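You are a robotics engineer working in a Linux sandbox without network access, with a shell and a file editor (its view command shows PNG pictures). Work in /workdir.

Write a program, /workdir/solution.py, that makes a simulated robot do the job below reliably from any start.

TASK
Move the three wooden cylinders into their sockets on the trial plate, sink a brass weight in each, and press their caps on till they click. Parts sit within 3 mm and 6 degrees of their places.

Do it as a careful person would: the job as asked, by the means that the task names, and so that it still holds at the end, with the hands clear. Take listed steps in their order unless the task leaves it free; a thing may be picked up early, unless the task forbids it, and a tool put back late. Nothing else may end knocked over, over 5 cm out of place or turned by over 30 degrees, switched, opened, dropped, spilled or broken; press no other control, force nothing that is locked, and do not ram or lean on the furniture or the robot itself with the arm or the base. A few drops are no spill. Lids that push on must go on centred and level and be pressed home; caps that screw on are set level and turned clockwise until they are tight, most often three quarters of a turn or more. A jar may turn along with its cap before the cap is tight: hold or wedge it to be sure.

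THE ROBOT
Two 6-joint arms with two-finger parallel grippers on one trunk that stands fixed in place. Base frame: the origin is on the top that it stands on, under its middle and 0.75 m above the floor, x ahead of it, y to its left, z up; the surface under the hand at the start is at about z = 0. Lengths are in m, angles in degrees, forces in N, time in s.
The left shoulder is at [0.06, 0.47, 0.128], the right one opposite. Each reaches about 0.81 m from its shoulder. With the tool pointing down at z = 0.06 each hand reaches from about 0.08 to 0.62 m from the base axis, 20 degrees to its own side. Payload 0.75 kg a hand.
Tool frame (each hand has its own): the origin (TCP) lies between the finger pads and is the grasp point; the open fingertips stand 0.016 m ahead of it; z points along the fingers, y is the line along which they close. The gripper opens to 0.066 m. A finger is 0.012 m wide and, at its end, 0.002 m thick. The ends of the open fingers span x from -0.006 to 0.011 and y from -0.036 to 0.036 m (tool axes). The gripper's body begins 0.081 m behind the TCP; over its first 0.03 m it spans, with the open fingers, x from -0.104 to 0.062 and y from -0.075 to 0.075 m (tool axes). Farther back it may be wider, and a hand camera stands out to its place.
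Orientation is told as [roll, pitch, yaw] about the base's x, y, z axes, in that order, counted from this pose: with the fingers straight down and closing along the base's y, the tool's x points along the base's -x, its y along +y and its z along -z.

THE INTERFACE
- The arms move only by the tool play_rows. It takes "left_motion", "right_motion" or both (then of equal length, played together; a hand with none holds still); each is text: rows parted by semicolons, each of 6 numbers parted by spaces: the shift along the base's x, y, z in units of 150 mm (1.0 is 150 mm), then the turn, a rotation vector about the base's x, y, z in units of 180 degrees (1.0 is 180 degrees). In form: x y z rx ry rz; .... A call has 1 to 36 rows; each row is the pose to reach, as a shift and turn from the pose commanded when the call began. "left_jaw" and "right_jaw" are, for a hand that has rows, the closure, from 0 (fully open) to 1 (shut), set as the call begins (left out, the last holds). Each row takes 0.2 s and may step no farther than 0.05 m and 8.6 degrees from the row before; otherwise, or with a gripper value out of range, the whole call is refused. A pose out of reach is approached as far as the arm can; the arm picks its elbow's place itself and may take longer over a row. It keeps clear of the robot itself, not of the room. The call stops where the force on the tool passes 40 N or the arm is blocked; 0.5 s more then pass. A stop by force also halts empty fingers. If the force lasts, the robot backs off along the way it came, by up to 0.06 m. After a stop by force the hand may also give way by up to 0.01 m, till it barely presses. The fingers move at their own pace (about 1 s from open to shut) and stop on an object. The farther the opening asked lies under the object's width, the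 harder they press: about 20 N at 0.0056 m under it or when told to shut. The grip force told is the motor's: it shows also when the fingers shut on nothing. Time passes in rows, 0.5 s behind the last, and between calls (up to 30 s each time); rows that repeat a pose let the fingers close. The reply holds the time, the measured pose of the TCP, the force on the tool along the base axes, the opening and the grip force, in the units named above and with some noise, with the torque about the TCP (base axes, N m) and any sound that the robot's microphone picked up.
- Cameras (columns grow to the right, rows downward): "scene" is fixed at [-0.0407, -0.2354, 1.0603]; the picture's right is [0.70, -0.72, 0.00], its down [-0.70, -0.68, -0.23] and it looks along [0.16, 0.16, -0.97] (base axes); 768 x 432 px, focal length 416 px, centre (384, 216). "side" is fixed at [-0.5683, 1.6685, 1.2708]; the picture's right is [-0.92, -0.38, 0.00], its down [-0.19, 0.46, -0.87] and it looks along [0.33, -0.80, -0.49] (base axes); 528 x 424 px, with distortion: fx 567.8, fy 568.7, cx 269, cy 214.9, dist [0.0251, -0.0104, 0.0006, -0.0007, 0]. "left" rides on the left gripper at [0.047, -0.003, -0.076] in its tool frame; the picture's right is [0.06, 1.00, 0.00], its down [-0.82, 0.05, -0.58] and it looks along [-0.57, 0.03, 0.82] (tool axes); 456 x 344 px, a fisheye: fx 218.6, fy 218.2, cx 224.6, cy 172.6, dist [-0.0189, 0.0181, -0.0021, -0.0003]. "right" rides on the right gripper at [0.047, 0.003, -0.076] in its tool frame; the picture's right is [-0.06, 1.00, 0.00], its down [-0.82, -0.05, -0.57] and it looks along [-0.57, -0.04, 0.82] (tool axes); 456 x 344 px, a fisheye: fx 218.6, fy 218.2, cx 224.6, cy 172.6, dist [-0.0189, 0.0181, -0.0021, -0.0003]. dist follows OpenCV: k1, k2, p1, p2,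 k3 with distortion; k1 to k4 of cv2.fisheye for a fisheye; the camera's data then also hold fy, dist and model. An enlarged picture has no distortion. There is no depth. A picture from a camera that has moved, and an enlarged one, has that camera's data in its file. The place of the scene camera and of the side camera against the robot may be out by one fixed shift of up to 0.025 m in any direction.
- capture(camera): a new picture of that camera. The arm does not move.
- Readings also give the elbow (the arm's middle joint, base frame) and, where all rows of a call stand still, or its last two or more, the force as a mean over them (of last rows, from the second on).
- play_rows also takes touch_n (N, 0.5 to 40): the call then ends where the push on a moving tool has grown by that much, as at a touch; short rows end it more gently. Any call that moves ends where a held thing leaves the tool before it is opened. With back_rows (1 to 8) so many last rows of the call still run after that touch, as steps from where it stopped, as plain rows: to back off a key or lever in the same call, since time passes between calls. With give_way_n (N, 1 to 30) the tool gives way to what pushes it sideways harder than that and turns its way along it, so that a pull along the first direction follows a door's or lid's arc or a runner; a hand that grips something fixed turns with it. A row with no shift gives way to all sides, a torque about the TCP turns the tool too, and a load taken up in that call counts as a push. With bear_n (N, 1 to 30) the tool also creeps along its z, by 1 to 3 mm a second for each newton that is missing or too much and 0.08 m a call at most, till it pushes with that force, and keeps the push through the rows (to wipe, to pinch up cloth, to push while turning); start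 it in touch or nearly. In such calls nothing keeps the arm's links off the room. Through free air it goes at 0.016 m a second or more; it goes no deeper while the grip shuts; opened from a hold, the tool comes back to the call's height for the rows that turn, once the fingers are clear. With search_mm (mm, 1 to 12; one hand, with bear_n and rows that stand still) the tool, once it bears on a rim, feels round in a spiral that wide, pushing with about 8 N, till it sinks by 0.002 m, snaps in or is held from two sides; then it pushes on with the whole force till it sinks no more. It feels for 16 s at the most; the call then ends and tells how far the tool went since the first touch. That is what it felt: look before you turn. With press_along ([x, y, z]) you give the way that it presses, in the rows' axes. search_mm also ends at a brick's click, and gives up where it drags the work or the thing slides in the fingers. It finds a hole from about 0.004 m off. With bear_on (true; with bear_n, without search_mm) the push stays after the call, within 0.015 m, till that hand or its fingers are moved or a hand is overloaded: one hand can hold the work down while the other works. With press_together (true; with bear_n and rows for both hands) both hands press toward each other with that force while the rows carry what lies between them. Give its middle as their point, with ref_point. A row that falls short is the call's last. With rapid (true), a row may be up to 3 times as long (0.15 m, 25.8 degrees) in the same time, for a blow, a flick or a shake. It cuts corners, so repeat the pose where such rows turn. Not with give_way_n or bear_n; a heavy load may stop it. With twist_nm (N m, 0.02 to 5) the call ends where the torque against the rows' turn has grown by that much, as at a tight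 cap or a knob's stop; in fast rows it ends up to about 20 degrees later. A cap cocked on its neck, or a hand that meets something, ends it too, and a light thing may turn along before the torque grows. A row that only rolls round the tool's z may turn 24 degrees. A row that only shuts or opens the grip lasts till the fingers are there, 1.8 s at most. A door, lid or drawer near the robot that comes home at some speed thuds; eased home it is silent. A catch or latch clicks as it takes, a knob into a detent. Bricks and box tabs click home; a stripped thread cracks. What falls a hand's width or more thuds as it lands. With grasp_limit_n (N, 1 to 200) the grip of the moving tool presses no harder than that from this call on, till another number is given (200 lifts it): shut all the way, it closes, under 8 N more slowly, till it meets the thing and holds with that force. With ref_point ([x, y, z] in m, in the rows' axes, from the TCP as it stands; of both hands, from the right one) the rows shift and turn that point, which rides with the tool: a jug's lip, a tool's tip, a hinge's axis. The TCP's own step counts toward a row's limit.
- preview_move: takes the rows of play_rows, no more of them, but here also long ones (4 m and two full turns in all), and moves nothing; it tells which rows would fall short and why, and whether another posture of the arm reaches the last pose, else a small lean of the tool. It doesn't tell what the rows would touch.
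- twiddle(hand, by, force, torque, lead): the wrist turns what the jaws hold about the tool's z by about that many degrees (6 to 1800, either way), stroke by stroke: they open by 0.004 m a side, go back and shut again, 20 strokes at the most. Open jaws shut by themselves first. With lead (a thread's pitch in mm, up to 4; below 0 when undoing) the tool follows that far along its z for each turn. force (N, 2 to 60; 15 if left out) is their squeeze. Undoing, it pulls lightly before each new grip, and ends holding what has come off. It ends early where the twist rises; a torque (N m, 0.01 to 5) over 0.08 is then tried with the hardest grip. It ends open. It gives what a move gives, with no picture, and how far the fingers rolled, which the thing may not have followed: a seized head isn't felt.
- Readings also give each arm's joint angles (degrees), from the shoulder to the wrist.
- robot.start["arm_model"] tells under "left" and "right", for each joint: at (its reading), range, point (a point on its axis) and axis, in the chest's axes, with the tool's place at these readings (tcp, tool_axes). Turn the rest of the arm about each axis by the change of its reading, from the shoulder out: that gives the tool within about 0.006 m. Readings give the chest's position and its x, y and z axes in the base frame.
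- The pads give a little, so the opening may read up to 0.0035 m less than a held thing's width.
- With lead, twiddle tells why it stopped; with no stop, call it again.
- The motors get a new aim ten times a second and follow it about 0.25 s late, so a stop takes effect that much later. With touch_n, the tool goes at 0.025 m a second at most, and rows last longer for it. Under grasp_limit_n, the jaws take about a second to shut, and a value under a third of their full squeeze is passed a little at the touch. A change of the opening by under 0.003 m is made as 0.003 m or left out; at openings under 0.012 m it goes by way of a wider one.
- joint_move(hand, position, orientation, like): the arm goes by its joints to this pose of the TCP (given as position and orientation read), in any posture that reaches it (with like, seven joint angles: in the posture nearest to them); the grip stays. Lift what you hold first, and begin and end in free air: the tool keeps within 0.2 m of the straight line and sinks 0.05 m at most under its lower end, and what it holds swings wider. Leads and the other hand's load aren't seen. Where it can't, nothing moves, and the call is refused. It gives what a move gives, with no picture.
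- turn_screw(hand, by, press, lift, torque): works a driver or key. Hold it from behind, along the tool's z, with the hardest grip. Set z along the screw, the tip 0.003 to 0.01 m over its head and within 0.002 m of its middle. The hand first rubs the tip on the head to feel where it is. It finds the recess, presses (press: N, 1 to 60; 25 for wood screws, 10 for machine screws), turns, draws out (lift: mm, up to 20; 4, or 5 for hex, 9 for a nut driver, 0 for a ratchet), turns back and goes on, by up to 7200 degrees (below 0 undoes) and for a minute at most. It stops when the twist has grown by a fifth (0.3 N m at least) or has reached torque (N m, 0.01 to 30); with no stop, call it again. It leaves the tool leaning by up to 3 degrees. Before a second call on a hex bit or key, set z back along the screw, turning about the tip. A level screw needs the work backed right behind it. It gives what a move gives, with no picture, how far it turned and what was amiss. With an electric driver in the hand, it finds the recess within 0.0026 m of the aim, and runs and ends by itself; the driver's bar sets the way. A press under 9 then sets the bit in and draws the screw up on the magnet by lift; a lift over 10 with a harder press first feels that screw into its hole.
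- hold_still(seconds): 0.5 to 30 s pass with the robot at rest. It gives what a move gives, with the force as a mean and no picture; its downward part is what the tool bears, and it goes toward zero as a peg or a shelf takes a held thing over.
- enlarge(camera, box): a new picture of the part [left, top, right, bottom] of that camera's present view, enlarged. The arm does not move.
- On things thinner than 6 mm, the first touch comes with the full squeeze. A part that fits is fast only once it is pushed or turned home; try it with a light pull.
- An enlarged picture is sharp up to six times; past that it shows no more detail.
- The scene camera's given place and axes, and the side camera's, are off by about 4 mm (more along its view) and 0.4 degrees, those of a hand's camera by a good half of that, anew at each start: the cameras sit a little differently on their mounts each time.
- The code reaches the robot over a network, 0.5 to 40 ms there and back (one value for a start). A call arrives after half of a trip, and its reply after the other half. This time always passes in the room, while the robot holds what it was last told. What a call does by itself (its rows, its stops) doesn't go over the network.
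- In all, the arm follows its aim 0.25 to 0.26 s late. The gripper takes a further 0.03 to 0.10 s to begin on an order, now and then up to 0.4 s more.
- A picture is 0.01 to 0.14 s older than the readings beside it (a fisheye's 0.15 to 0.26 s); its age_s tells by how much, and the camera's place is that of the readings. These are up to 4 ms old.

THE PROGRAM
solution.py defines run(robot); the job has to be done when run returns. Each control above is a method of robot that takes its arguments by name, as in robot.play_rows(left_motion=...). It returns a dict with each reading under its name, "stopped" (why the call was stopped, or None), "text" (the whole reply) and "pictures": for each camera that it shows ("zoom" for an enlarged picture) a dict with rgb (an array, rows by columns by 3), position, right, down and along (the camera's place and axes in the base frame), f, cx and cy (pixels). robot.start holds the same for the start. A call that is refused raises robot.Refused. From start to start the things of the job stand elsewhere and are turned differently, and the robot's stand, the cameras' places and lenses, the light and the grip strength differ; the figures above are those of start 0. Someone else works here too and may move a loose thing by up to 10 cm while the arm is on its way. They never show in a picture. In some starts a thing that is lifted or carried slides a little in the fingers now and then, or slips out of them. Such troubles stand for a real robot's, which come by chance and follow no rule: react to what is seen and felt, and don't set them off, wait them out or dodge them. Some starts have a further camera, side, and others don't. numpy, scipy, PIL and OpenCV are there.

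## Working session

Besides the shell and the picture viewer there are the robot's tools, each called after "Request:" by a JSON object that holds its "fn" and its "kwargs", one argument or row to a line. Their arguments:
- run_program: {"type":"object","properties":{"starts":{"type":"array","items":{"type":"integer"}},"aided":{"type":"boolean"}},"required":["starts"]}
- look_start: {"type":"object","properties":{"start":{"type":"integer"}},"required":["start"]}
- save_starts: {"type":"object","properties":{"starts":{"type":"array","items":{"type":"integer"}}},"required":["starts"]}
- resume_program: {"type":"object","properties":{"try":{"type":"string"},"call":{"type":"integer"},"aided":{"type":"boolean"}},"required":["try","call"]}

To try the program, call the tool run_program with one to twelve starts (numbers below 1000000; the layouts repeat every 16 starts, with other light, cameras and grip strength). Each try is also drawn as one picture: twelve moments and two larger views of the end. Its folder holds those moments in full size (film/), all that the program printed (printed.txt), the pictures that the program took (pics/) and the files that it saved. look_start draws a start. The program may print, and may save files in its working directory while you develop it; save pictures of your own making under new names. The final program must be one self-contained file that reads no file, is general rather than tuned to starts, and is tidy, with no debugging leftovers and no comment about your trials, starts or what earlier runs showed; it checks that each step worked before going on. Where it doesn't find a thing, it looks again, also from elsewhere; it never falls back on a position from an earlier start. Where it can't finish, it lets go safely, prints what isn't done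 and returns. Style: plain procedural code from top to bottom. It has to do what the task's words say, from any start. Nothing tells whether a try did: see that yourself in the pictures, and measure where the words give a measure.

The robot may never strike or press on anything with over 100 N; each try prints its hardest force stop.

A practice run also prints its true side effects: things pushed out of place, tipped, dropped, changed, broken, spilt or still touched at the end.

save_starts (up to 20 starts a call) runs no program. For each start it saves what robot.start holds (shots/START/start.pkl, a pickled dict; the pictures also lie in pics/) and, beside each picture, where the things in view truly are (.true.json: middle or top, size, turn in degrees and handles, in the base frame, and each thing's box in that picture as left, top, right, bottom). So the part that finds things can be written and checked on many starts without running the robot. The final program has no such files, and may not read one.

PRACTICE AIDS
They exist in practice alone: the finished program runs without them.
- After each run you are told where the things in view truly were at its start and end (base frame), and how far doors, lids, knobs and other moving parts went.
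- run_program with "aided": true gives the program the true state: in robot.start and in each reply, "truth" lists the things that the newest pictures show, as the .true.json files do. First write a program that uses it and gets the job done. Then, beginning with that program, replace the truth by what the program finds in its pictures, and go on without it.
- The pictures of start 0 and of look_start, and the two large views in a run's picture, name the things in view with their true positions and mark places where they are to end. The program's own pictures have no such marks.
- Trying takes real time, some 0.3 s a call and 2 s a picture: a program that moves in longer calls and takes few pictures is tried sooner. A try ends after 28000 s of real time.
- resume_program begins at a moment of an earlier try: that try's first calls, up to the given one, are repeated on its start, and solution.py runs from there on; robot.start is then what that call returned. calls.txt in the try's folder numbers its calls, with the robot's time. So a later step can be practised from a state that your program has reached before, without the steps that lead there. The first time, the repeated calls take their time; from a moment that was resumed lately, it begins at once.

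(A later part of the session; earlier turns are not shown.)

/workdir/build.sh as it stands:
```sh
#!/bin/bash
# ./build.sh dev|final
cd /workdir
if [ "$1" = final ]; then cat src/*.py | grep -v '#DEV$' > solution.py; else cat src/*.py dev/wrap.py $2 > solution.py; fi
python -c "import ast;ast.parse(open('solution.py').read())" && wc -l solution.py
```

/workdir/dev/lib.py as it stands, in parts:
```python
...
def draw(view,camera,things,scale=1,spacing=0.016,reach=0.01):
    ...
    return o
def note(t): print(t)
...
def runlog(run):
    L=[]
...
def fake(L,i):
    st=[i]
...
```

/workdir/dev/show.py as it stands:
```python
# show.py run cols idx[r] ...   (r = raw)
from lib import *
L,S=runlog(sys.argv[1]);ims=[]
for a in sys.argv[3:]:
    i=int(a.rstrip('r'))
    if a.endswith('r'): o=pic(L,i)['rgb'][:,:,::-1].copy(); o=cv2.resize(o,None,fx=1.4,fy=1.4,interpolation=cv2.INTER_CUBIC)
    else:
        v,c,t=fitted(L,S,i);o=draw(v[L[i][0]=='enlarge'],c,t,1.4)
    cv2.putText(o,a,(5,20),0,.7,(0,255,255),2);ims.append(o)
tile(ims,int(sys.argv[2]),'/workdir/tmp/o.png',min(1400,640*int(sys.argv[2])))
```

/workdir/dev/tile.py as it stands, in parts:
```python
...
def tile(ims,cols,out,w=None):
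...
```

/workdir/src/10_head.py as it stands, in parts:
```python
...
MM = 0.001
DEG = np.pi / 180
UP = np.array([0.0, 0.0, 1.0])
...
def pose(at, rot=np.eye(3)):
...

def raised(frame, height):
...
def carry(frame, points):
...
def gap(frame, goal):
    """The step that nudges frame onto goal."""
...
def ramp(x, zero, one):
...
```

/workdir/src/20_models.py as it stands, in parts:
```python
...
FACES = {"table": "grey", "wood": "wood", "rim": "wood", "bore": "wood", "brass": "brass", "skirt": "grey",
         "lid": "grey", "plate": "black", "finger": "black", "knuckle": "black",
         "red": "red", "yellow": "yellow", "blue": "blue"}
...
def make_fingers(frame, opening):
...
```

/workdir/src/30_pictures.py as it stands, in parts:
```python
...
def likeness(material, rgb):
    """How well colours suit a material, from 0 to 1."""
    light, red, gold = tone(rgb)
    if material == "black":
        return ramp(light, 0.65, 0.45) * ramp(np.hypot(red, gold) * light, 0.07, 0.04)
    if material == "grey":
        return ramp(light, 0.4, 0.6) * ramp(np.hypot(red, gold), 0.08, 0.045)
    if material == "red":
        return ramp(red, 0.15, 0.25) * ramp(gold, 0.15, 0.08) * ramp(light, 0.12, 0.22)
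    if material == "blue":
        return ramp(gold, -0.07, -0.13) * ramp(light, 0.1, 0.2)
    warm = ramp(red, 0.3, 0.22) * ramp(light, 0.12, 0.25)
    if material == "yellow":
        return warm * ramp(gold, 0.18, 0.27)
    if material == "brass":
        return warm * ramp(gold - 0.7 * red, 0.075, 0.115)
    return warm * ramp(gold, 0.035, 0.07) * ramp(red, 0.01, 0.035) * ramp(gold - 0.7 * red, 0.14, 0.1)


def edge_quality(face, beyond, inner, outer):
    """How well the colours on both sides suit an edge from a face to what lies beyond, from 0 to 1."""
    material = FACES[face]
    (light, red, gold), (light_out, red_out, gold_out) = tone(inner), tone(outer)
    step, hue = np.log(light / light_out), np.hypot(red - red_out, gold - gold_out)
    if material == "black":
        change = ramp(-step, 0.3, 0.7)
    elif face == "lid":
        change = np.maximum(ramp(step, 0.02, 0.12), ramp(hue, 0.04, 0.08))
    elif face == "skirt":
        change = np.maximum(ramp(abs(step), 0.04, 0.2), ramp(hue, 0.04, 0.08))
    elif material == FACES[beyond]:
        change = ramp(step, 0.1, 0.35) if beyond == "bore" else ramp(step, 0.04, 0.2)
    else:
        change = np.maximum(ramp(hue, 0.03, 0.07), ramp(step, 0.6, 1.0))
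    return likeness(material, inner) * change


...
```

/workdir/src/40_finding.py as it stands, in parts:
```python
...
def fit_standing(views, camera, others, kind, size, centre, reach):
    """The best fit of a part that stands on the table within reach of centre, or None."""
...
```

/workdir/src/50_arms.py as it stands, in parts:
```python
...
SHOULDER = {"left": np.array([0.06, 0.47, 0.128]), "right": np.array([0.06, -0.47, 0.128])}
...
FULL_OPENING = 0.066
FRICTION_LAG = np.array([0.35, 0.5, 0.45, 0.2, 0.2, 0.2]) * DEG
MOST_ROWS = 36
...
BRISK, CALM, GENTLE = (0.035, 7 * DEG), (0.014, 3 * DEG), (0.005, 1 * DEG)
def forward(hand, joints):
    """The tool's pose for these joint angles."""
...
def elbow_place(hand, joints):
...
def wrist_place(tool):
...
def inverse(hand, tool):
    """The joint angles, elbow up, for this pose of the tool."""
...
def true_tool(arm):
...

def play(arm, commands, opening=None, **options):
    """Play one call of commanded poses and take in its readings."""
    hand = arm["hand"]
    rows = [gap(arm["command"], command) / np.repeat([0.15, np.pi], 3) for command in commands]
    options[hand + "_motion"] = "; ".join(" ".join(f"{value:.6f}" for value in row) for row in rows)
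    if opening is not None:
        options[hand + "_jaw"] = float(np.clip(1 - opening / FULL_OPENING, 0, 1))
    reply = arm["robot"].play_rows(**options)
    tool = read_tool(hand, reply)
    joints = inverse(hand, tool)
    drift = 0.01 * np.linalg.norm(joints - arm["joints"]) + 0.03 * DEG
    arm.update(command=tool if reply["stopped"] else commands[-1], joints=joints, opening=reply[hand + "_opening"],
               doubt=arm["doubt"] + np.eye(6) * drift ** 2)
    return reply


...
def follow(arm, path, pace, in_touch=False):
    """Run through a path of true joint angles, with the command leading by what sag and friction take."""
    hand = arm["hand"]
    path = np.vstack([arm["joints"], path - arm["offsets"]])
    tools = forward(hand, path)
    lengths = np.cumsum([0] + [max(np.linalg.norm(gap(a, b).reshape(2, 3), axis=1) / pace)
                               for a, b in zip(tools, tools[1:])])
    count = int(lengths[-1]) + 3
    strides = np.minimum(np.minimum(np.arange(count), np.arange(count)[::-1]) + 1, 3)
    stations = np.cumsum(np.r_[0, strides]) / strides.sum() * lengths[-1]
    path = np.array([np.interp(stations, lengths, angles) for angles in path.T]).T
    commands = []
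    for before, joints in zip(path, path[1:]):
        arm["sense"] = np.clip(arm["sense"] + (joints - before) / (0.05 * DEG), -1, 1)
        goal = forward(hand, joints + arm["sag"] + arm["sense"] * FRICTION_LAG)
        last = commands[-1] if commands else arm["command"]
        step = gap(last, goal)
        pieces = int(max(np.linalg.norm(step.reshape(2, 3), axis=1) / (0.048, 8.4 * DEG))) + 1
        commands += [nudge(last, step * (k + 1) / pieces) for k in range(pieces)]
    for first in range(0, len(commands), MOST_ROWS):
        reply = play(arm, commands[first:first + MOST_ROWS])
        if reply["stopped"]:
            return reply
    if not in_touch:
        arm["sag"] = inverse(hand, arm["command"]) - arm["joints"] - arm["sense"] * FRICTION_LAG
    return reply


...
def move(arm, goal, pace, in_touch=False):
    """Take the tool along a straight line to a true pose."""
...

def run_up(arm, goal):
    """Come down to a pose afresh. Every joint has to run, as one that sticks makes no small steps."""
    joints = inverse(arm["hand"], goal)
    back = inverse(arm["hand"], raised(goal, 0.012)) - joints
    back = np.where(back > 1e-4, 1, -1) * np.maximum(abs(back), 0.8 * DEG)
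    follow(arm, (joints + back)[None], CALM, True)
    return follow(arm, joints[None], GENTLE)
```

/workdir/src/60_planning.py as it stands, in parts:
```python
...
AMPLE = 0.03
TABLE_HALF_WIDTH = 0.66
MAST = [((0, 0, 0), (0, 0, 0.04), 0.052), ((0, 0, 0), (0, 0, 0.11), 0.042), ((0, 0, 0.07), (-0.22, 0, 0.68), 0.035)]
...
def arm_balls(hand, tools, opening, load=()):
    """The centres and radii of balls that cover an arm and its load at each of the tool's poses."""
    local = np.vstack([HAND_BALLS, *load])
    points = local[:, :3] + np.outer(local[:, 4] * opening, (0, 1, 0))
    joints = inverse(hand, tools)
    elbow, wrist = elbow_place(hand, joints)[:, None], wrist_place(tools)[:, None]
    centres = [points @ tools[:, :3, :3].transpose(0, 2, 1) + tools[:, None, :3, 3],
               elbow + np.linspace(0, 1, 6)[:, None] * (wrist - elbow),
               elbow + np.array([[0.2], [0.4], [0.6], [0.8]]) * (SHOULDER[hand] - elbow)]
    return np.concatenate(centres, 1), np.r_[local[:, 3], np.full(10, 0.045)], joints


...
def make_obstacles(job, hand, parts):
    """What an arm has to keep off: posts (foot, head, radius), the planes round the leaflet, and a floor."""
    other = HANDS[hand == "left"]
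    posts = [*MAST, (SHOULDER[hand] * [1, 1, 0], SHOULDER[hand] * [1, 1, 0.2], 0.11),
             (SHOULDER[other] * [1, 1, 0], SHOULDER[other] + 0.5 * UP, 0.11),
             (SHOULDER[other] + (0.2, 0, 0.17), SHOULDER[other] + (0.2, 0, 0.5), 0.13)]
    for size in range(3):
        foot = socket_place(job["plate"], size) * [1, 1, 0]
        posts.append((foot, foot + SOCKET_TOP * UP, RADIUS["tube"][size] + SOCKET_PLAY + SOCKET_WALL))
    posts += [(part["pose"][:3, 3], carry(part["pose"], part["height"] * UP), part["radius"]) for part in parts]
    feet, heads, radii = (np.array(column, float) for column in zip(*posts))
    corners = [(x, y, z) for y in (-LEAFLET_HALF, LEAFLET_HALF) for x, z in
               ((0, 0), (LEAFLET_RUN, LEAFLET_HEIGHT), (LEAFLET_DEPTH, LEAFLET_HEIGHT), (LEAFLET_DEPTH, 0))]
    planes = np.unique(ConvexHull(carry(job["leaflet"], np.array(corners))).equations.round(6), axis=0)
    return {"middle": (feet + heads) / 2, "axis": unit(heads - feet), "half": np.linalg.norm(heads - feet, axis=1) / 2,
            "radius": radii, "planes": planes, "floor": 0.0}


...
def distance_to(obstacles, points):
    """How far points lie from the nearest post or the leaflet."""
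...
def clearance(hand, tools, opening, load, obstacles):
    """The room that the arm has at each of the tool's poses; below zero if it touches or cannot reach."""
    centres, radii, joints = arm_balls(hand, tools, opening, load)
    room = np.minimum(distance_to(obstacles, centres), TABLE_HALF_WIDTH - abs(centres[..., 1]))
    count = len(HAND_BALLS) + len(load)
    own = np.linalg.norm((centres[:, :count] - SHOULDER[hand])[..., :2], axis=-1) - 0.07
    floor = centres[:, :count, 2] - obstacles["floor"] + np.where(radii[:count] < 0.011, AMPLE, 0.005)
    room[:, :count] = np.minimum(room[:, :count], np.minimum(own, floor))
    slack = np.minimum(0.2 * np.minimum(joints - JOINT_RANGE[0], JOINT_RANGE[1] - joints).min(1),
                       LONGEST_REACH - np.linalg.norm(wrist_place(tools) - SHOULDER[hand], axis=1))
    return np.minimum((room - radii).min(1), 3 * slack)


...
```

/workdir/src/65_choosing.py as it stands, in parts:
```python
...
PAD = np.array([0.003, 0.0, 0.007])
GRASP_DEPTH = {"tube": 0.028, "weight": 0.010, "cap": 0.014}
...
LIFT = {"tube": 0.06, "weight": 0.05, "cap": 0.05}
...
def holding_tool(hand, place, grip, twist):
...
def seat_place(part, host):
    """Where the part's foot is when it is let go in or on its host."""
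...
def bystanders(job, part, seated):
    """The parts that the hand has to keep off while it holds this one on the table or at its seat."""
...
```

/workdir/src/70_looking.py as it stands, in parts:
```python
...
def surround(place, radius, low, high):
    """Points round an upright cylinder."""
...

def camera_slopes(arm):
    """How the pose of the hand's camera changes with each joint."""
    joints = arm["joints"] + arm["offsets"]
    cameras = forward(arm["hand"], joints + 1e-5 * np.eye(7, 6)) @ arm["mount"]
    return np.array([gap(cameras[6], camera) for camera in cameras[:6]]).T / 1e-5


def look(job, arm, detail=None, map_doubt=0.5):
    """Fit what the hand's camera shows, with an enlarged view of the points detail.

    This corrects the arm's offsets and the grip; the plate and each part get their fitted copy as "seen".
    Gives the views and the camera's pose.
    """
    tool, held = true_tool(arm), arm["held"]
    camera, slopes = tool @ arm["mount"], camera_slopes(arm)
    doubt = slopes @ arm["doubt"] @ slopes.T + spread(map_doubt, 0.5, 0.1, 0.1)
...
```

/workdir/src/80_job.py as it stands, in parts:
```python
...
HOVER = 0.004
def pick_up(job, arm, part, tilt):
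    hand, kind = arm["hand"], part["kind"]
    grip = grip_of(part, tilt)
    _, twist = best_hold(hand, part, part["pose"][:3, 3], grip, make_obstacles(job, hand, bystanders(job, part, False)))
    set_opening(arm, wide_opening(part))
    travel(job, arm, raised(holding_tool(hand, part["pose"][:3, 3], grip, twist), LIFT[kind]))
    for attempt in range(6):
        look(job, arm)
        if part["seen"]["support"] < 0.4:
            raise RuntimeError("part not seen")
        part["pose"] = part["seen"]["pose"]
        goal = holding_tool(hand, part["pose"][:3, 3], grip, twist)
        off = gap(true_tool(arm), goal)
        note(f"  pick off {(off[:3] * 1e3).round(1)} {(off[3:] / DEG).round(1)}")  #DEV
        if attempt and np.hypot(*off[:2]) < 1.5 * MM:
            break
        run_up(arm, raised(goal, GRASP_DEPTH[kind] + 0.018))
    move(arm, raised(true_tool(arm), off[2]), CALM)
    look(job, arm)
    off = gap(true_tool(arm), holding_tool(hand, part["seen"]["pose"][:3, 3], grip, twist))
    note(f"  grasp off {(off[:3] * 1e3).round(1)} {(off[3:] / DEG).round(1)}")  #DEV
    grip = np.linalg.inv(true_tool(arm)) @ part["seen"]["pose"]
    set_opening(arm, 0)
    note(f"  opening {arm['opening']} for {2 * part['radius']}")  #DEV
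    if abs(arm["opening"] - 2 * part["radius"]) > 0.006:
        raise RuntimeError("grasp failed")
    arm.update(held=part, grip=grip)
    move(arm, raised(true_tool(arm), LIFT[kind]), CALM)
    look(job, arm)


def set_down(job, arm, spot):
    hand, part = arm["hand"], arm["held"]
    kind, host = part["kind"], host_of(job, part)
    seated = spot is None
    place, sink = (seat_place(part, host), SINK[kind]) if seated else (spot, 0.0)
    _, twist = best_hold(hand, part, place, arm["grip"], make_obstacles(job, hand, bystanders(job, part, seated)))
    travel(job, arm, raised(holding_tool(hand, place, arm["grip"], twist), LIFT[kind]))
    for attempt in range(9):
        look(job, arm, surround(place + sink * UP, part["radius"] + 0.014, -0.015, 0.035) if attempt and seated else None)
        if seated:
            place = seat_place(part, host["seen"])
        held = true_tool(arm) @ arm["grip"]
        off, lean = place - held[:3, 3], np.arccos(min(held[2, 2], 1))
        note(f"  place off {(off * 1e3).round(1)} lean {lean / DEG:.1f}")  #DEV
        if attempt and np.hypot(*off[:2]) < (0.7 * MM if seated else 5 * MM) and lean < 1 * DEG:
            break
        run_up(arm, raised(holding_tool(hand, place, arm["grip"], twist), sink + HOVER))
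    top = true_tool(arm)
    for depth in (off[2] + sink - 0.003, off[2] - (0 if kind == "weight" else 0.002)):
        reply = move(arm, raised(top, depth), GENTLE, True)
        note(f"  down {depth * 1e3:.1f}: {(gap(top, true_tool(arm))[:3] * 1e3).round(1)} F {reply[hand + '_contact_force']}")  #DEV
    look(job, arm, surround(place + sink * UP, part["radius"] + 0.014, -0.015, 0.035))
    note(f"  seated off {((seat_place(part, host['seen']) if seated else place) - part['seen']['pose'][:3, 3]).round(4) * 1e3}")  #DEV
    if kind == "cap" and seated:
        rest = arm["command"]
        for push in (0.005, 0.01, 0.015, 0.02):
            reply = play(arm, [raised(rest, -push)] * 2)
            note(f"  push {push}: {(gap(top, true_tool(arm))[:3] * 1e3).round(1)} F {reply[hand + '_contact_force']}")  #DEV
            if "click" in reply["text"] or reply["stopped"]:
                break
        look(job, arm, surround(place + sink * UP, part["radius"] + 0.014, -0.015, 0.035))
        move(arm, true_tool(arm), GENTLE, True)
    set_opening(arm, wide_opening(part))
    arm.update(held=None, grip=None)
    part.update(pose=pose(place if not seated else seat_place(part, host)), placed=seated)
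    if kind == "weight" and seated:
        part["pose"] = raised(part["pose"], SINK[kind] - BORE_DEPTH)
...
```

View /workdir/tmp/o.png

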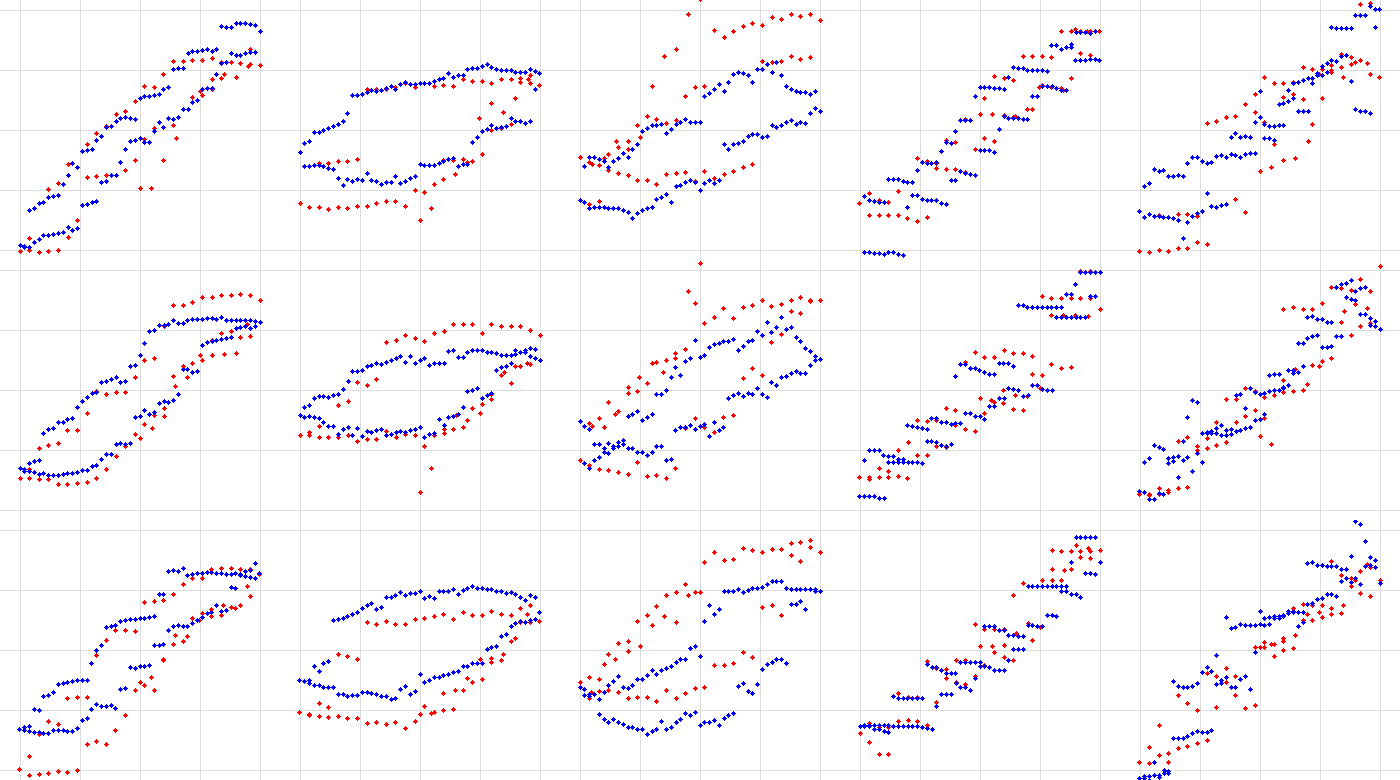

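```bash
cd /workdir
python - <<'EOF'
s=open('src/30_pictures.py').read()
s=s.replace('''    if material == "brass":
        return warm * ramp(gold - 0.7 * red, 0.075, 0.115)
''','''    if material == "brass":
        return warm * ramp(gold - 0.7 * red, 0.075, 0.115)
    if material == "pale brass":
        return warm * ramp(gold - 0.7 * red, 0.03, 0.06)
''')
s=s.replace('''    material = FACES[face]
    (light''','''    material = "pale brass" if face == "brass" and FACES[beyond] == "grey" else FACES[face]
    (light''')
open('src/30_pictures.py','w').write(s)

s=open('src/50_arms.py').read()
s=s.replace("FRICTION_LAG = np.array([0.35, 0.5, 0.45, 0.2, 0.2, 0.2]) * DEG","FRICTION_LAG = np.array([0.2, 0.6, 0.4, 0.15, 0.12, 0.2]) * DEG\nJOINT_STIFFNESS = np.array([130, 130, 200, 100, 100, 30])")
s=s.replace('''        arm["sag"] = inverse(hand, arm["command"]) - arm["joints"] - arm["sense"] * FRICTION_LAG
''','''        arm["sag"] += 0.7 * (lead(arm) - arm["sense"] * FRICTION_LAG)
''')
s=s.replace('''def play(arm''','''def lead(arm):
    """How far the command of each joint is ahead of it, beyond the sag."""
    return inverse(arm["hand"], arm["command"]) - arm["joints"] - arm["sag"]


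def joint_slopes(arm, local):
    """How a pose that is fixed in tool axes changes with each joint."""
    frames = forward(arm["hand"], arm["joints"] + arm["offsets"] + 1e-5 * np.eye(7, 6)) @ local
    return np.array([gap(frames[6], frame) for frame in frames[:6]]).T / 1e-5


def play(arm''',1)
a=s.index('def run_up')
s=s[:a]+'''def settle(arm, goal, near):
    """Move to a true pose, and again while the tool has come to rest farther off than near."""
    for attempt in range(4):
        off = gap(true_tool(arm), goal)
        if np.linalg.norm(off[:3]) < near and np.linalg.norm(off[3:5]) < 1 * DEG:
            break
        move(arm, goal, GENTLE if attempt else CALM)


def step_joints(arm, change, rows=1):
    """Change the command of single joints, so that the others stay stuck where they are."""
    joints = inverse(arm["hand"], arm["command"])
    return play(arm, forward(arm["hand"], np.linspace(joints, joints + change, rows + 1)[1:]))


def wrist_change(arm, local, place):
    """The turn of the wrist that brings a point, given in tool axes, over a place; and how far off it is."""
    off = (place - carry(true_tool(arm), local))[:2]
    change = np.linalg.solve(joint_slopes(arm, pose(local))[:2, 3:5], off)
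    return np.r_[0, 0, 0, np.clip(change, -1.5 * DEG, 1.5 * DEG), 0], np.linalg.norm(off)


def trim(arm, local, place, near):
    """Bring a point, given in tool axes, over a place with the wrist alone, whose joints stick the least."""
    ease = -0.7 * arm["sense"] * FRICTION_LAG * [1, 1, 1, 0, 0, 0]
    for _ in range(10):
        change, off = wrist_change(arm, local, place)
        if off < near and not ease.any():
            break
        step_joints(arm, 0.8 * change + ease)
        ease, arm["sense"] = np.zeros(6), np.zeros(6)


def lower(arm, depth):
    """Sink by depth with the shoulder alone; False if the tool comes to rest on something before that."""
    goal = true_tool(arm)[2, 3] - depth
    lever = -joint_slopes(arm, np.eye(4))[2, 1]
    shoulder = np.eye(6)[1]
    step_joints(arm, shoulder * (0.8 * FRICTION_LAG[1] - lead(arm)[1] + 0.6 * depth / lever), 4)
    while true_tool(arm)[2, 3] > goal:
        if lead(arm)[1] > FRICTION_LAG[1] + 0.8 * DEG or step_joints(arm, shoulder * 0.002 / lever, 2)["stopped"]:
            return False
    arm["sense"][1] = 1
    return True


'''
open('src/50_arms.py','w').write(s)

s=open('src/60_planning.py').read()
s=s.replace('TABLE_HALF_WIDTH = 0.66','WALL_FROM_PLATE, LEFT_BOUND = 0.645, 0.72\nELBOW_CRANK = np.array([0, -11.2, 0, 0, 0, 0]) * DEG')
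s=s.replace('''    elbow, wrist = elbow_place(hand, joints)[:, None], wrist_place(tools)[:, None]
''','''    elbow, crank = elbow_place(hand, joints)[:, None], elbow_place(hand, joints + ELBOW_CRANK)[:, None]
''').replace("(wrist - elbow)","(wrist_place(tools)[:, None] - elbow)").replace("elbow + np.array([[0.2], [0.4], [0.6], [0.8]]) * (SHOULDER[hand] - elbow)","crank + np.array([[0], [0.25], [0.5], [0.75]]) * (SHOULDER[hand] - crank)").replace("np.full(10, 0.045)","np.array([55, 50, 40, 40, 45, 45, 52, 40, 40, 50]) * MM")
s=s.replace('''"planes": planes, "floor": 0.0}''','''"planes": planes, "floor": 0.0, "wall": job["plate"]["pose"][1, 3] - WALL_FROM_PLATE}''')
s=s.replace('''    room = np.minimum(distance_to(obstacles, centres), TABLE_HALF_WIDTH - abs(centres[..., 1]))
''','''    sides = np.minimum(centres[..., 1] - obstacles["wall"], LEFT_BOUND - centres[..., 1] + (centres[..., 2] > 0.3))
    room = np.minimum(distance_to(obstacles, centres), sides)
''')
open('src/60_planning.py','w').write(s)

s=open('src/70_looking.py').read()
a=s.index('def camera_slopes');b=s.index('def look')
s=s[:a]+s[b:]
s=s.replace('camera_slopes(arm)','joint_slopes(arm, arm["mount"])')
open('src/70_looking.py','w').write(s)

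s=open('src/80_job.py').read()
a=s.index('    for attempt in range(6):');b=s.index('    grip = np.linalg.inv(true_tool(arm)) @ part')
s=s[:a]+'''    for height, near in ((GRASP_DEPTH[kind] + 0.018, 3 * MM), (0, 3 * MM), (0, 4 * MM)):
        look(job, arm)
        if part["seen"]["support"] < 0.4:
            raise RuntimeError("part not seen")
        part["pose"] = part["seen"]["pose"]
        goal = holding_tool(hand, part["pose"][:3, 3], grip, twist)
        note(f"  pick off {(gap(true_tool(arm), goal) / np.repeat([MM, DEG], 3)).round(1)}")  #DEV
        settle(arm, raised(goal, height), near)
    trim(arm, PAD, part["pose"][:3, 3], 0.7 * MM)
'''+s[b:]
a=s.index('    for attempt in range(9):');b=s.index('    look(job, arm, surround(place + sink * UP, part["radius"] + 0.014, -0.015, 0.035))\n    note(f"  seated')
s=s[:a]+'''    for attempt in range(12):
        look(job, arm, surround(place + sink * UP, part["radius"] + 0.014, -0.015, 0.035) if attempt and seated else None)
        if seated:
            place = seat_place(part, host["seen"])
        held = true_tool(arm) @ arm["grip"]
        off, lean = held[:3, 3] - place - sink * UP, np.arccos(min(held[2, 2], 1))
        note(f"  place off {(off * 1e3).round(1)} lean {lean / DEG:.1f}")  #DEV
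        if np.hypot(*off[:2]) > 3 * MM or not 1 * MM < off[2] < 2 * HOVER or lean > 1.8 * DEG:
            settle(arm, raised(holding_tool(hand, place, arm["grip"], twist), sink + HOVER), 2.5 * MM)
            trim(arm, arm["grip"][:3, 3], place, 1 * MM)
            continue
        if not seated:
            break
        trim(arm, arm["grip"][:3, 3], place, 0.4 * MM)
        top = true_tool(arm)
        entered = lower(arm, (top @ arm["grip"])[2, 3] - place[2] - sink + 0.004)
        note(f"  lower {entered} {(((true_tool(arm) @ arm['grip'])[:3, 3] - place - sink * UP) * 1e3).round(1)} lead {(lead(arm) / DEG).round(2)}")  #DEV
        if entered:
            break
        move(arm, raised(top, 0.004), GENTLE)
    reply = move(arm, raised(holding_tool(hand, place, arm["grip"], twist), 0 if kind == "weight" else -0.002), GENTLE, True)
    top = true_tool(arm)
'''+s[b:]
a=s.index('        rest = arm["command"]');b=s.index('            if "click"')
s=s[:a]+'''        local = arm["grip"][:3, 3]
        for push in range(4, 33, 4):
            give = -4 * joint_slopes(arm, arm["grip"])[2] / JOINT_STIFFNESS
            reply = step_joints(arm, give + wrist_change(arm, local, place)[0], 2)
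            note(f"  push {push}: {((carry(true_tool(arm), local) - place) * 1e3).round(1)} F {reply[hand + '_contact_force']} lead {(lead(arm) / DEG).round(2)}")  #DEV
'''+s[b:]
s=s.replace('''    move(arm, raised(true_tool(arm), LIFT[kind]), CALM)
    look(job, arm)
''','''    if move(arm, raised(true_tool(arm), LIFT[kind]), CALM)["stopped"]:
        arm.update(held=None)
        return pick_up(job, arm, part, tilt)
    look(job, arm)
''')
open('src/80_job.py','w').write(s)
EOF
./build.sh dev; cd dev; cat > relook.py <<'EOF'
# relook.py run idx... : rerun look() offline
from lib import *
import lib
L,S=runlog(sys.argv[1]);ims=[]
for i in map(int,sys.argv[2:]):
    job,a,k=[s for s in S if s[0]=='look' and s[1]<=i][-1][2];job['robot']=fake(L,[s for s in S if s[0]=='look' and s[1]<=i][-1][1])
    look(job,*a,**k);v,c,t=lib.LAST
    ims+=[draw(x,c,t,1.4) for x in v]
tile(ims,2,'/workdir/tmp/o.png')
EOF
python relook.py 007_start6 126 129 134; python relook.py 007_start12 175; export OMP_NUM_THREADS=1 OPENBLAS_NUM_THREADS=1 && (python t5.py 0 1 2 3 4 5 6 7 > ../tmp/a.txt 2>&1 & python t5.py 8 9 10 11 12 13 14 15 > ../tmp/b.txt 2>&1; wait; cat ../tmp/a.txt ../tmp/b.txt)
```

```text
1323 solution.py
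   look 7 d [ 2.8 -1.6  3.8] [-0.2 -0.1 -0.3] p:0.99/78 t2:1.00/3 w0:1.00/17 c0:1.00/45 w2:1.00/39
   look 1 d [-0.3  0.  -2.1] [0.2 0.1 0.2] p:0.95/56 w0:1.00/20 c0:1.00/46 w2:1.00/54
   look 1 d [-0.3  0.1 -0.3] [0.1 0.1 0.1] p:0.98/50 w0:0.95/19 c0:1.00/51 w2:1.00/76
   look 8 d [ 3.1 -2.5  8. ] [ 0.1 -1.1 -2.2] p:0.99/88 t2:1.00/14 w1:1.00/8 w2:0.23/40
0:  t2l25:25 t1l10:30 t0r20:5!7 w2r10:30!7 w1r10:29 w0l5:27!11 c2r10:30 c1l10:17 c0r30:25 | 4s
1:  t2l25:27 t1l10:30 t0r10:17>11,-1 t0l10:30 w2r10:30 w1r10:29 w0l30:7!11 c2r10:29 c1l10:30 c0r30:25 | 5s
2:  t2l20:28 t1l10:30 t0r20:4>15,9 t0l10:30 w2r10:30 w1r30:14 w0l10:30!11 c2r10:30 c1l10:30 c0l10:29 | 5s
3:  t2l10:18>14,0 t2r10:30 t1r10:30 t0r10:18>14,0 t0l10:30 w2r10:24 w1r10:30 w0l10:30!11 c2r10:29 c1l20:28 c0r10:17>18,-2 c0l10:30 | 6s
4:  t2l10:14>13,-2 t2r20:25 t1l10:30 t0r10:17>13,-4 t0l15:29 w2r10:30 w1r10:29 w0l10:30!11 c2r10:30 c1r10:29 c0l25:-3!2!4 | 6s
5:  t2l10:18>11,7 t2r10:30 t1r10:30 t0r20:28 w2r10:29 w1r10:30 w0l15:29!11 c2r25:19 c1r30:11 c0r25:27 | 5s
6:  t2r20:28 t1l15:29 t0l10:30 w2r10:30 w1r10:29 w0l30:24!11 c2r10:30 c1l20:28 c0r10:18>18,-2 c0l10:30 | 4s
7:  t2l10:17>18,-4 t2r10:30 t1l15:29 t0r10:16>18,-5 t0l20:28 w2r10:29 w1r10:30 w0l10:29!11 c2r10:30 c1r25:19 c0r10:18>18,-2 c0l10:30 | 7s
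8:  t2l20:27 t1l10:30 t0r20:16>13,4 t0l10:30 w2r10:30 w1r20:28 w0l10:30!11 c2r25:25 c1l25:16 c0r10:18>10,-9 c0l10:30 | 6s
9:  t2l10:18>14,0 t2r10:30 t1l25:19 t0r20:28 w2r15:25 w1r10:30 w0l15:29!11 c2r10:30 c1l10:18>18,-2 c1r10:30 c0r25:12 | 6s
10:  t2l20:28 t1l10:30 t0r10:18>13,4 t0l10:30 w2r10:30 w1r20:26 w0l10:30!11 c2r10:30 c1l10:30 c0r20:-3>13,5!12!12 c0l10:30 | 6s
11:  t2l20:16>8,-10 t2r10:28 t1l25:27 t0r15:29 w2r10:30 w1r20:28 w0l10:29!11 c2r10:30 c1r25:26 c0r20:28 | 5s
12:  t2r10:28 t1l15:29 t0r10:18>14,0 t0l10:30 w2r10:30 w1r20:27 w0l5:29!11 c2r5:28 c1l20:28 c0l30:26 | 5s
13:  t2l10:18>14,0 t2r10:30 t1l15:29 t0r10:18>14,1 t0l10:30 w2r10:30 w1r15:6 w0l10:30!11 c2r10:30 c1r10:28 c0r10:17>18,-2 c0l10:30 | 6s
14:  t2l25:27 t1l10:30 t0r20:13>10,7 t0l10:30 w2r10:30 w1r10:30 w0l10:30!11 c2r10:30 c1l10:26 c0r0:4>8,-11 c0l15:29 | 6s
15:  t2l30:25 t1r10:30 t0r20:27 w2r10:29 w1r10:29 w0l10:29!11 c2r10:29 c1l10:30 c0r25:27 | 5s
```

View /workdir/tmp/o.png

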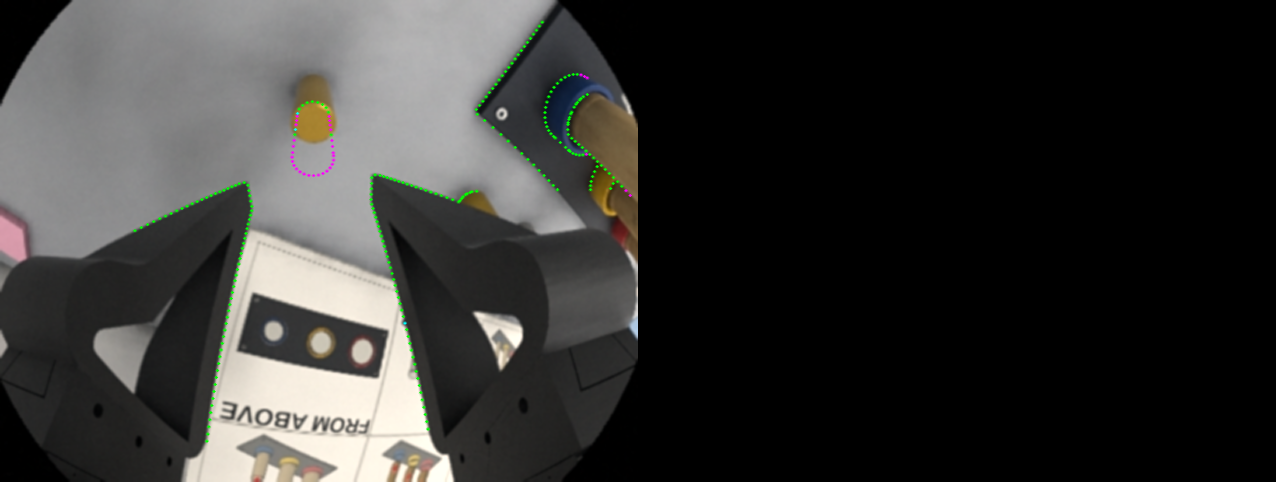

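```bash
cd /workdir && grep -E "spot weight|map|shift" runs/007_start12/notes.txt; python - <<'EOF'
s=open('src/80_job.py').read()
s=s.replace('''        look(job, arm)
        if part["seen"]["support"] < 0.4:
            raise RuntimeError("part not seen")
''','''        views, camera = look(job, arm)
        if part["seen"]["support"] < 0.6:
            others = [job["plate"], *bystanders(job, part, False), make_fingers(true_tool(arm), arm["opening"])]
            found = fit_standing(views, camera, others, kind, part["size"], part["pose"][:3, 3], 0.13)
            if not found or found["support"] < 0.6:
                raise RuntimeError("part not seen")
            note(f"  refound {(found['pose'][:3, 3] - part['pose'][:3, 3]).round(3)}")  #DEV
            part["pose"] = found["pose"]
            return pick_up(job, arm, part, tilt)
''')
open('src/80_job.py','w').write(s)
EOF
./build.sh dev
```

```text
[8 7s] spot weight [ 0.438 -0.116] [0.01 0.61 1.  ] [0.15, 0.6, 0.21]
[9 7s] spot weight [0.45  0.082] [0.62 1.   0.97] [0.65, 0.21, 0.17]
[10 7s] spot weight [ 0.423 -0.257] [0.   0.   0.72] [None, 0.15, 0.54]
[11 7s] spot weight [0.474 0.094] [0.36 0.31 0.26] [0.07, None, None]
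[17 12s] shift [-0.0151 -0.0072 -0.    ]
[18 12s] spot weight [ 0.411 -0.272] [0.   0.12 0.63] [None, 0.42, 0.94]
[23 23s] map t0[ 1. -8.] t2[ 1. -8.] t1[ 0. -8.] w1[ 3. -7.] w0[ 1. -5.] c0[ 2. -8.] c2[ 1. -6.] c1[-0. -6.] w2[ 7. -4.] missing []
1329 solution.py
```

Request:
{"fn": "run_program", "kwargs": {
  "starts": [6,12,15,3,5,7],
  "aided": true
}}

```text
start 6: the program ran to its end; ended at 302 s after 349 calls; force stops 0; side effects: none; picture: runs/011_start6/film.png
truly, at the start (base frame, m): tall wooden cylinder middle [0.132, -0.021, 0.09], turned -130.0 degrees; large brass weight middle [0.418, 0.042, 0.026], turned 149.0 degrees; medium wooden cylinder middle [0.405, 0.167, 0.075], turned 179.0 degrees; medium brass weight middle [0.158, -0.306, 0.026], turned -130.0 degrees; short wooden cylinder middle [0.068, 0.121, 0.06], turned 158.0 degrees; small brass weight middle [0.337, -0.218, 0.026], turned -109.0 degrees; large cylinder cap middle [0.438, -0.171, 0.016], turned -25.0 degrees; medium cylinder cap middle [0.287, 0.341, 0.016], turned -135.0 degrees; small cylinder cap middle [0.342, -0.482, 0.016], turned -36.0 degrees; leaflet middle [0.6, -0.005, 0.133], turned -91.0 degrees
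truly, at the end (base frame, m): tall wooden cylinder middle [0.316, 0.075, 0.098], turned -102.0 degrees; large brass weight middle [0.418, 0.042, 0.026], turned 149.0 degrees; medium wooden cylinder middle [0.314, -0.02, 0.083], turned 162.0 degrees; medium brass weight middle [0.181, -0.334, 0.012], turned -143.0 degrees; short wooden cylinder middle [0.316, -0.115, 0.068], turned 131.0 degrees; small brass weight middle [0.316, -0.116, 0.116], turned -109.0 degrees; large cylinder cap middle [0.438, -0.171, 0.016], turned -25.0 degrees; medium cylinder cap middle [0.287, 0.341, 0.016], turned -135.0 degrees; small cylinder cap middle [0.342, -0.482, 0.016], turned -36.0 degrees
in run
    pick_up(job, job["arms"][hand], part, tilt)
    ~~~~~~~^^^^^^^^^^^^^^^^^^^^^^^^^^^^^^^^^^^^
  File "solution.py", line 1181, in pick_up
    return pick_up(job, arm, part, tilt)
  File "solution.py", line 1164, in pick_up
    raise RuntimeError("part not seen")
RuntimeError: part not seen

[349 302s] END real 377 cpu 12

start 12: the program ran to its end; ended at 471 s after 509 calls; force stops 1, the hardest at 40 N; side effects: none; picture: runs/011_start12/film.png
truly, at the start (base frame, m): tall wooden cylinder middle [0.226, -0.105, 0.09], turned 111.0 degrees; large brass weight middle [0.435, 0.08, 0.026], turned 58.0 degrees; medium wooden cylinder middle [0.21, 0.187, 0.075], turned 59.0 degrees; medium brass weight middle [0.418, -0.118, 0.026], turned 65.0 degrees; short wooden cylinder middle [0.196, 0.006, 0.06], turned 68.0 degrees; small brass weight middle [0.405, -0.258, 0.026], turned 144.0 degrees; large cylinder cap middle [0.061, -0.171, 0.016], turned -91.0 degrees; medium cylinder cap middle [0.361, 0.255, 0.016], turned -50.0 degrees; small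 cylinder cap middle [0.421, -0.046, 0.016], turned 41.0 degrees; leaflet middle [0.614, -0.045, 0.133], turned -91.0 degrees
truly, at the end (base frame, m): tall wooden cylinder middle [0.314, 0.075, 0.098], turned 148.0 degrees; medium wooden cylinder middle [0.316, -0.02, 0.083], turned 61.0 degrees; medium brass weight middle [0.315, -0.019, 0.146], turned 14.0 degrees; short wooden cylinder middle [0.314, -0.116, 0.068], turned -114.0 degrees; small brass weight middle [0.315, -0.116, 0.116], turned 176.0 degrees; large cylinder cap middle [0.314, 0.075, 0.19], turned -59.0 degrees; medium cylinder cap middle [0.316, -0.02, 0.16], turned -85.0 degrees; small cylinder cap middle [0.314, -0.116, 0.13], turned 84.0 degrees
[509 471s] END real 624 cpu 20

start 15: the program ran to its end; ended at 548 s after 616 calls; force stops 0; side effects: none; picture: runs/011_start15/film.png
truly, at the start (base frame, m): tall wooden cylinder middle [0.191, -0.326, 0.09], turned -75.0 degrees; large brass weight middle [0.24, 0.026, 0.026], turned 24.0 degrees; medium wooden cylinder middle [0.2, -0.091, 0.075], turned -47.0 degrees; medium brass weight middle [0.226, -0.444, 0.026], turned -161.0 degrees; short wooden cylinder middle [0.169, 0.264, 0.06], turned 102.0 degrees; small brass weight middle [0.28, -0.296, 0.026], turned 148.0 degrees; large cylinder cap middle [0.161, -0.238, 0.016], turned 174.0 degrees; medium cylinder cap middle [0.08, 0.249, 0.016], turned -120.0 degrees; small cylinder cap middle [0.082, -0.259, 0.016], turned -51.0 degrees; notebook middle [0.405, 0.48, 0.007], turned -84.0 degrees; oil can middle [0.445, 0.72, 0.093], turned -75.0 degrees; leaflet middle [0.39, -0.011, 0.133], turned -94.0 degrees; sticky notes middle [0.445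, -0.52, 0.005], turned -102.0 degrees
truly, at the end (base frame, m): tall wooden cylinder middle [0.118, 0.066, 0.1], turned -133.0 degrees; large brass weight middle [0.121, 0.057, 0.177], turned -3.0 degrees; medium wooden cylinder middle [0.115, -0.019, 0.083], turned -10.0 degrees; medium brass weight middle [0.115, -0.019, 0.146], turned -60.0 degrees; short wooden cylinder middle [0.115, -0.115, 0.068], turned 127.0 degrees; small brass weight middle [0.115, -0.115, 0.116], turned 163.0 degrees; large cylinder cap middle [0.122, 0.056, 0.192], turned 179.0 degrees; medium cylinder cap middle [0.115, -0.019, 0.16], turned -114.0 degrees; small cylinder cap middle [0.115, -0.115, 0.13], turned 18.0 degrees; leaflet middle [0.39, -0.011, 0.133], turned -94.0 degrees; notebook middle [0.405, 0.48, 0.007], turned -84.0 degrees; oil can middle [0.445, 0.72, 0.093], turned -75.0 degrees
ution.py", line 1020, in park
    travel(job, arm, goal)
    ~~~~~~^^^^^^^^^^^^^^^^
  File "solution.py", line 1296, in g
    return f(job, *a, **k)
  File "solution.py", line 1011, in travel
    raise RuntimeError("there is no clear way for the arm")
RuntimeError: there is no clear way for the arm

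[616 548s] END real 764 cpu 19

start 3: the program ran to its end; ended at 602 s after 678 calls; force stops 2, the hardest at 40 N; side effects: none; picture: runs/011_start3/film.png
truly, at the start (base frame, m): tall wooden cylinder middle [0.323, -0.375, 0.09], turned 158.0 degrees; large brass weight middle [0.201, 0.29, 0.026], turned 10.0 degrees; medium wooden cylinder middle [0.409, -0.071, 0.075], turned 19.0 degrees; medium brass weight middle [0.425, -0.202, 0.026], turned -148.0 degrees; short wooden cylinder middle [0.426, 0.283, 0.06], turned 92.0 degrees; small brass weight middle [0.435, -0.158, 0.026], turned 21.0 degrees; large cylinder cap middle [0.108, -0.281, 0.016], turned -22.0 degrees; medium cylinder cap middle [0.341, 0.253, 0.016], turned 145.0 degrees; small cylinder cap middle [0.19, -0.347, 0.016], turned 79.0 degrees; notebook middle [0.605, 0.48, 0.007], turned -84.0 degrees; leaflet middle [0.567, -0.1, 0.133], turned -88.0 degrees; oil can middle [0.645, 0.721, 0.093], turned -75.0 degrees
truly, at the end (base frame, m): tall wooden cylinder middle [0.314, 0.076, 0.098], turned -117.0 degrees; medium wooden cylinder middle [0.316, -0.019, 0.083], turned 32.0 degrees; medium brass weight middle [0.315, -0.019, 0.146], turned -122.0 degrees; short wooden cylinder middle [0.315, -0.115, 0.068], turned 8.0 degrees; small brass weight middle [0.315, -0.115, 0.116], turned -2.0 degrees; large cylinder cap middle [0.314, 0.076, 0.19], turned -88.0 degrees; medium cylinder cap middle [0.316, -0.019, 0.16], turned 112.0 degrees; small cylinder cap middle [0.319, -0.111, 0.138], turned 64.0 degrees
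[678 602s] END real 792 cpu 24

start 5: the program ran to its end; ended at 466 s after 507 calls; force stops 1, the hardest at 46 N; side effects: none; picture: runs/011_start5/film.png
truly, at the start (base frame, m): tall wooden cylinder middle [0.242, -0.398, 0.09], turned -1.0 degrees; large brass weight middle [0.265, 0.219, 0.026], turned 24.0 degrees; medium wooden cylinder middle [0.173, -0.024, 0.075], turned 127.0 degrees; medium brass weight middle [0.281, -0.266, 0.026], turned 167.0 degrees; short wooden cylinder middle [0.392, 0.113, 0.06], turned -100.0 degrees; small brass weight middle [0.31, -0.308, 0.026], turned 109.0 degrees; large cylinder cap middle [0.412, -0.35, 0.016], turned 165.0 degrees; medium cylinder cap middle [0.422, 0.024, 0.016], turned 109.0 degrees; small cylinder cap middle [0.451, -0.175, 0.016], turned 4.0 degrees; notebook middle [0.605, 0.43, 0.007], turned -84.0 degrees; oil can middle [0.645, 0.67, 0.093], turned -75.0 degrees; scrap tray middle [0.335, 0.83, 0.013], turned -90.0 degrees
truly, at the end (base frame, m): tall wooden cylinder middle [0.316, 0.025, 0.098], turned 60.0 degrees; large brass weight middle [0.317, 0.025, 0.176], turned 15.0 degrees; medium wooden cylinder middle [0.315, -0.071, 0.083], turned 103.0 degrees; medium brass weight middle [0.314, -0.07, 0.146], turned -175.0 degrees; short wooden cylinder middle [0.315, -0.166, 0.068], turned -174.0 degrees; small brass weight middle [0.315, -0.166, 0.116], turned 45.0 degrees; large cylinder cap middle [0.316, 0.025, 0.19], turned -152.0 degrees; medium cylinder cap middle [0.315, -0.071, 0.16], turned 60.0 degrees; small cylinder cap middle [0.315, -0.166, 0.13], turned 19.0 degrees
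[507 466s] END real 633 cpu 19

start 7: the program ran to its end; ended at 242 s after 268 calls; force stops 0; side effects: none; picture: runs/011_start7/film.png
truly, at the start (base frame, m): tall wooden cylinder middle [0.325, -0.448, 0.09], turned 11.0 degrees; large brass weight middle [0.24, 0.168, 0.026], turned -110.0 degrees; medium wooden cylinder middle [0.423, 0.215, 0.075], turned 23.0 degrees; medium brass weight middle [0.148, 0.035, 0.026], turned -24.0 degrees; short wooden cylinder middle [0.172, 0.341, 0.06], turned 49.0 degrees; small brass weight middle [0.279, -0.319, 0.026], turned -107.0 degrees; large cylinder cap middle [0.338, -0.335, 0.016], turned 169.0 degrees; medium cylinder cap middle [0.451, 0.024, 0.016], turned -67.0 degrees; small cylinder cap middle [0.153, -0.266, 0.016], turned -180.0 degrees; leaflet middle [0.596, -0.027, 0.133], turned -90.0 degrees
truly, at the end (base frame, m): tall wooden cylinder middle [0.315, 0.075, 0.098], turned 115.0 degrees; large brass weight middle [0.24, 0.168, 0.026], turned -110.0 degrees; medium wooden cylinder middle [0.314, -0.02, 0.083], turned -4.0 degrees; medium brass weight middle [0.148, 0.035, 0.026], turned -24.0 degrees; short wooden cylinder middle [0.315, -0.114, 0.068], turned 34.0 degrees; small brass weight middle [0.279, -0.319, 0.026], turned -107.0 degrees; large cylinder cap middle [0.338, -0.335, 0.016], turned 169.0 degrees; medium cylinder cap middle [0.451, 0.024, 0.016], turned -67.0 degrees; small cylinder cap middle [0.153, -0.266, 0.016], turned -180.0 degrees; leaflet middle [0.596, -0.027, 0.133], turned -90.0 degrees
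, line 1320, in run
    _run(proxy)
    ~~~~^^^^^^^
  File "solution.py", line 1251, in run
    pick_up(job, job["arms"][hand], part, tilt)
    ~~~~~~~^^^^^^^^^^^^^^^^^^^^^^^^^^^^^^^^^^^^
  File "solution.py", line 1164, in pick_up
    raise RuntimeError("part not seen")
RuntimeError: part not seen

[268 242s] END real 315 cpu 13
```

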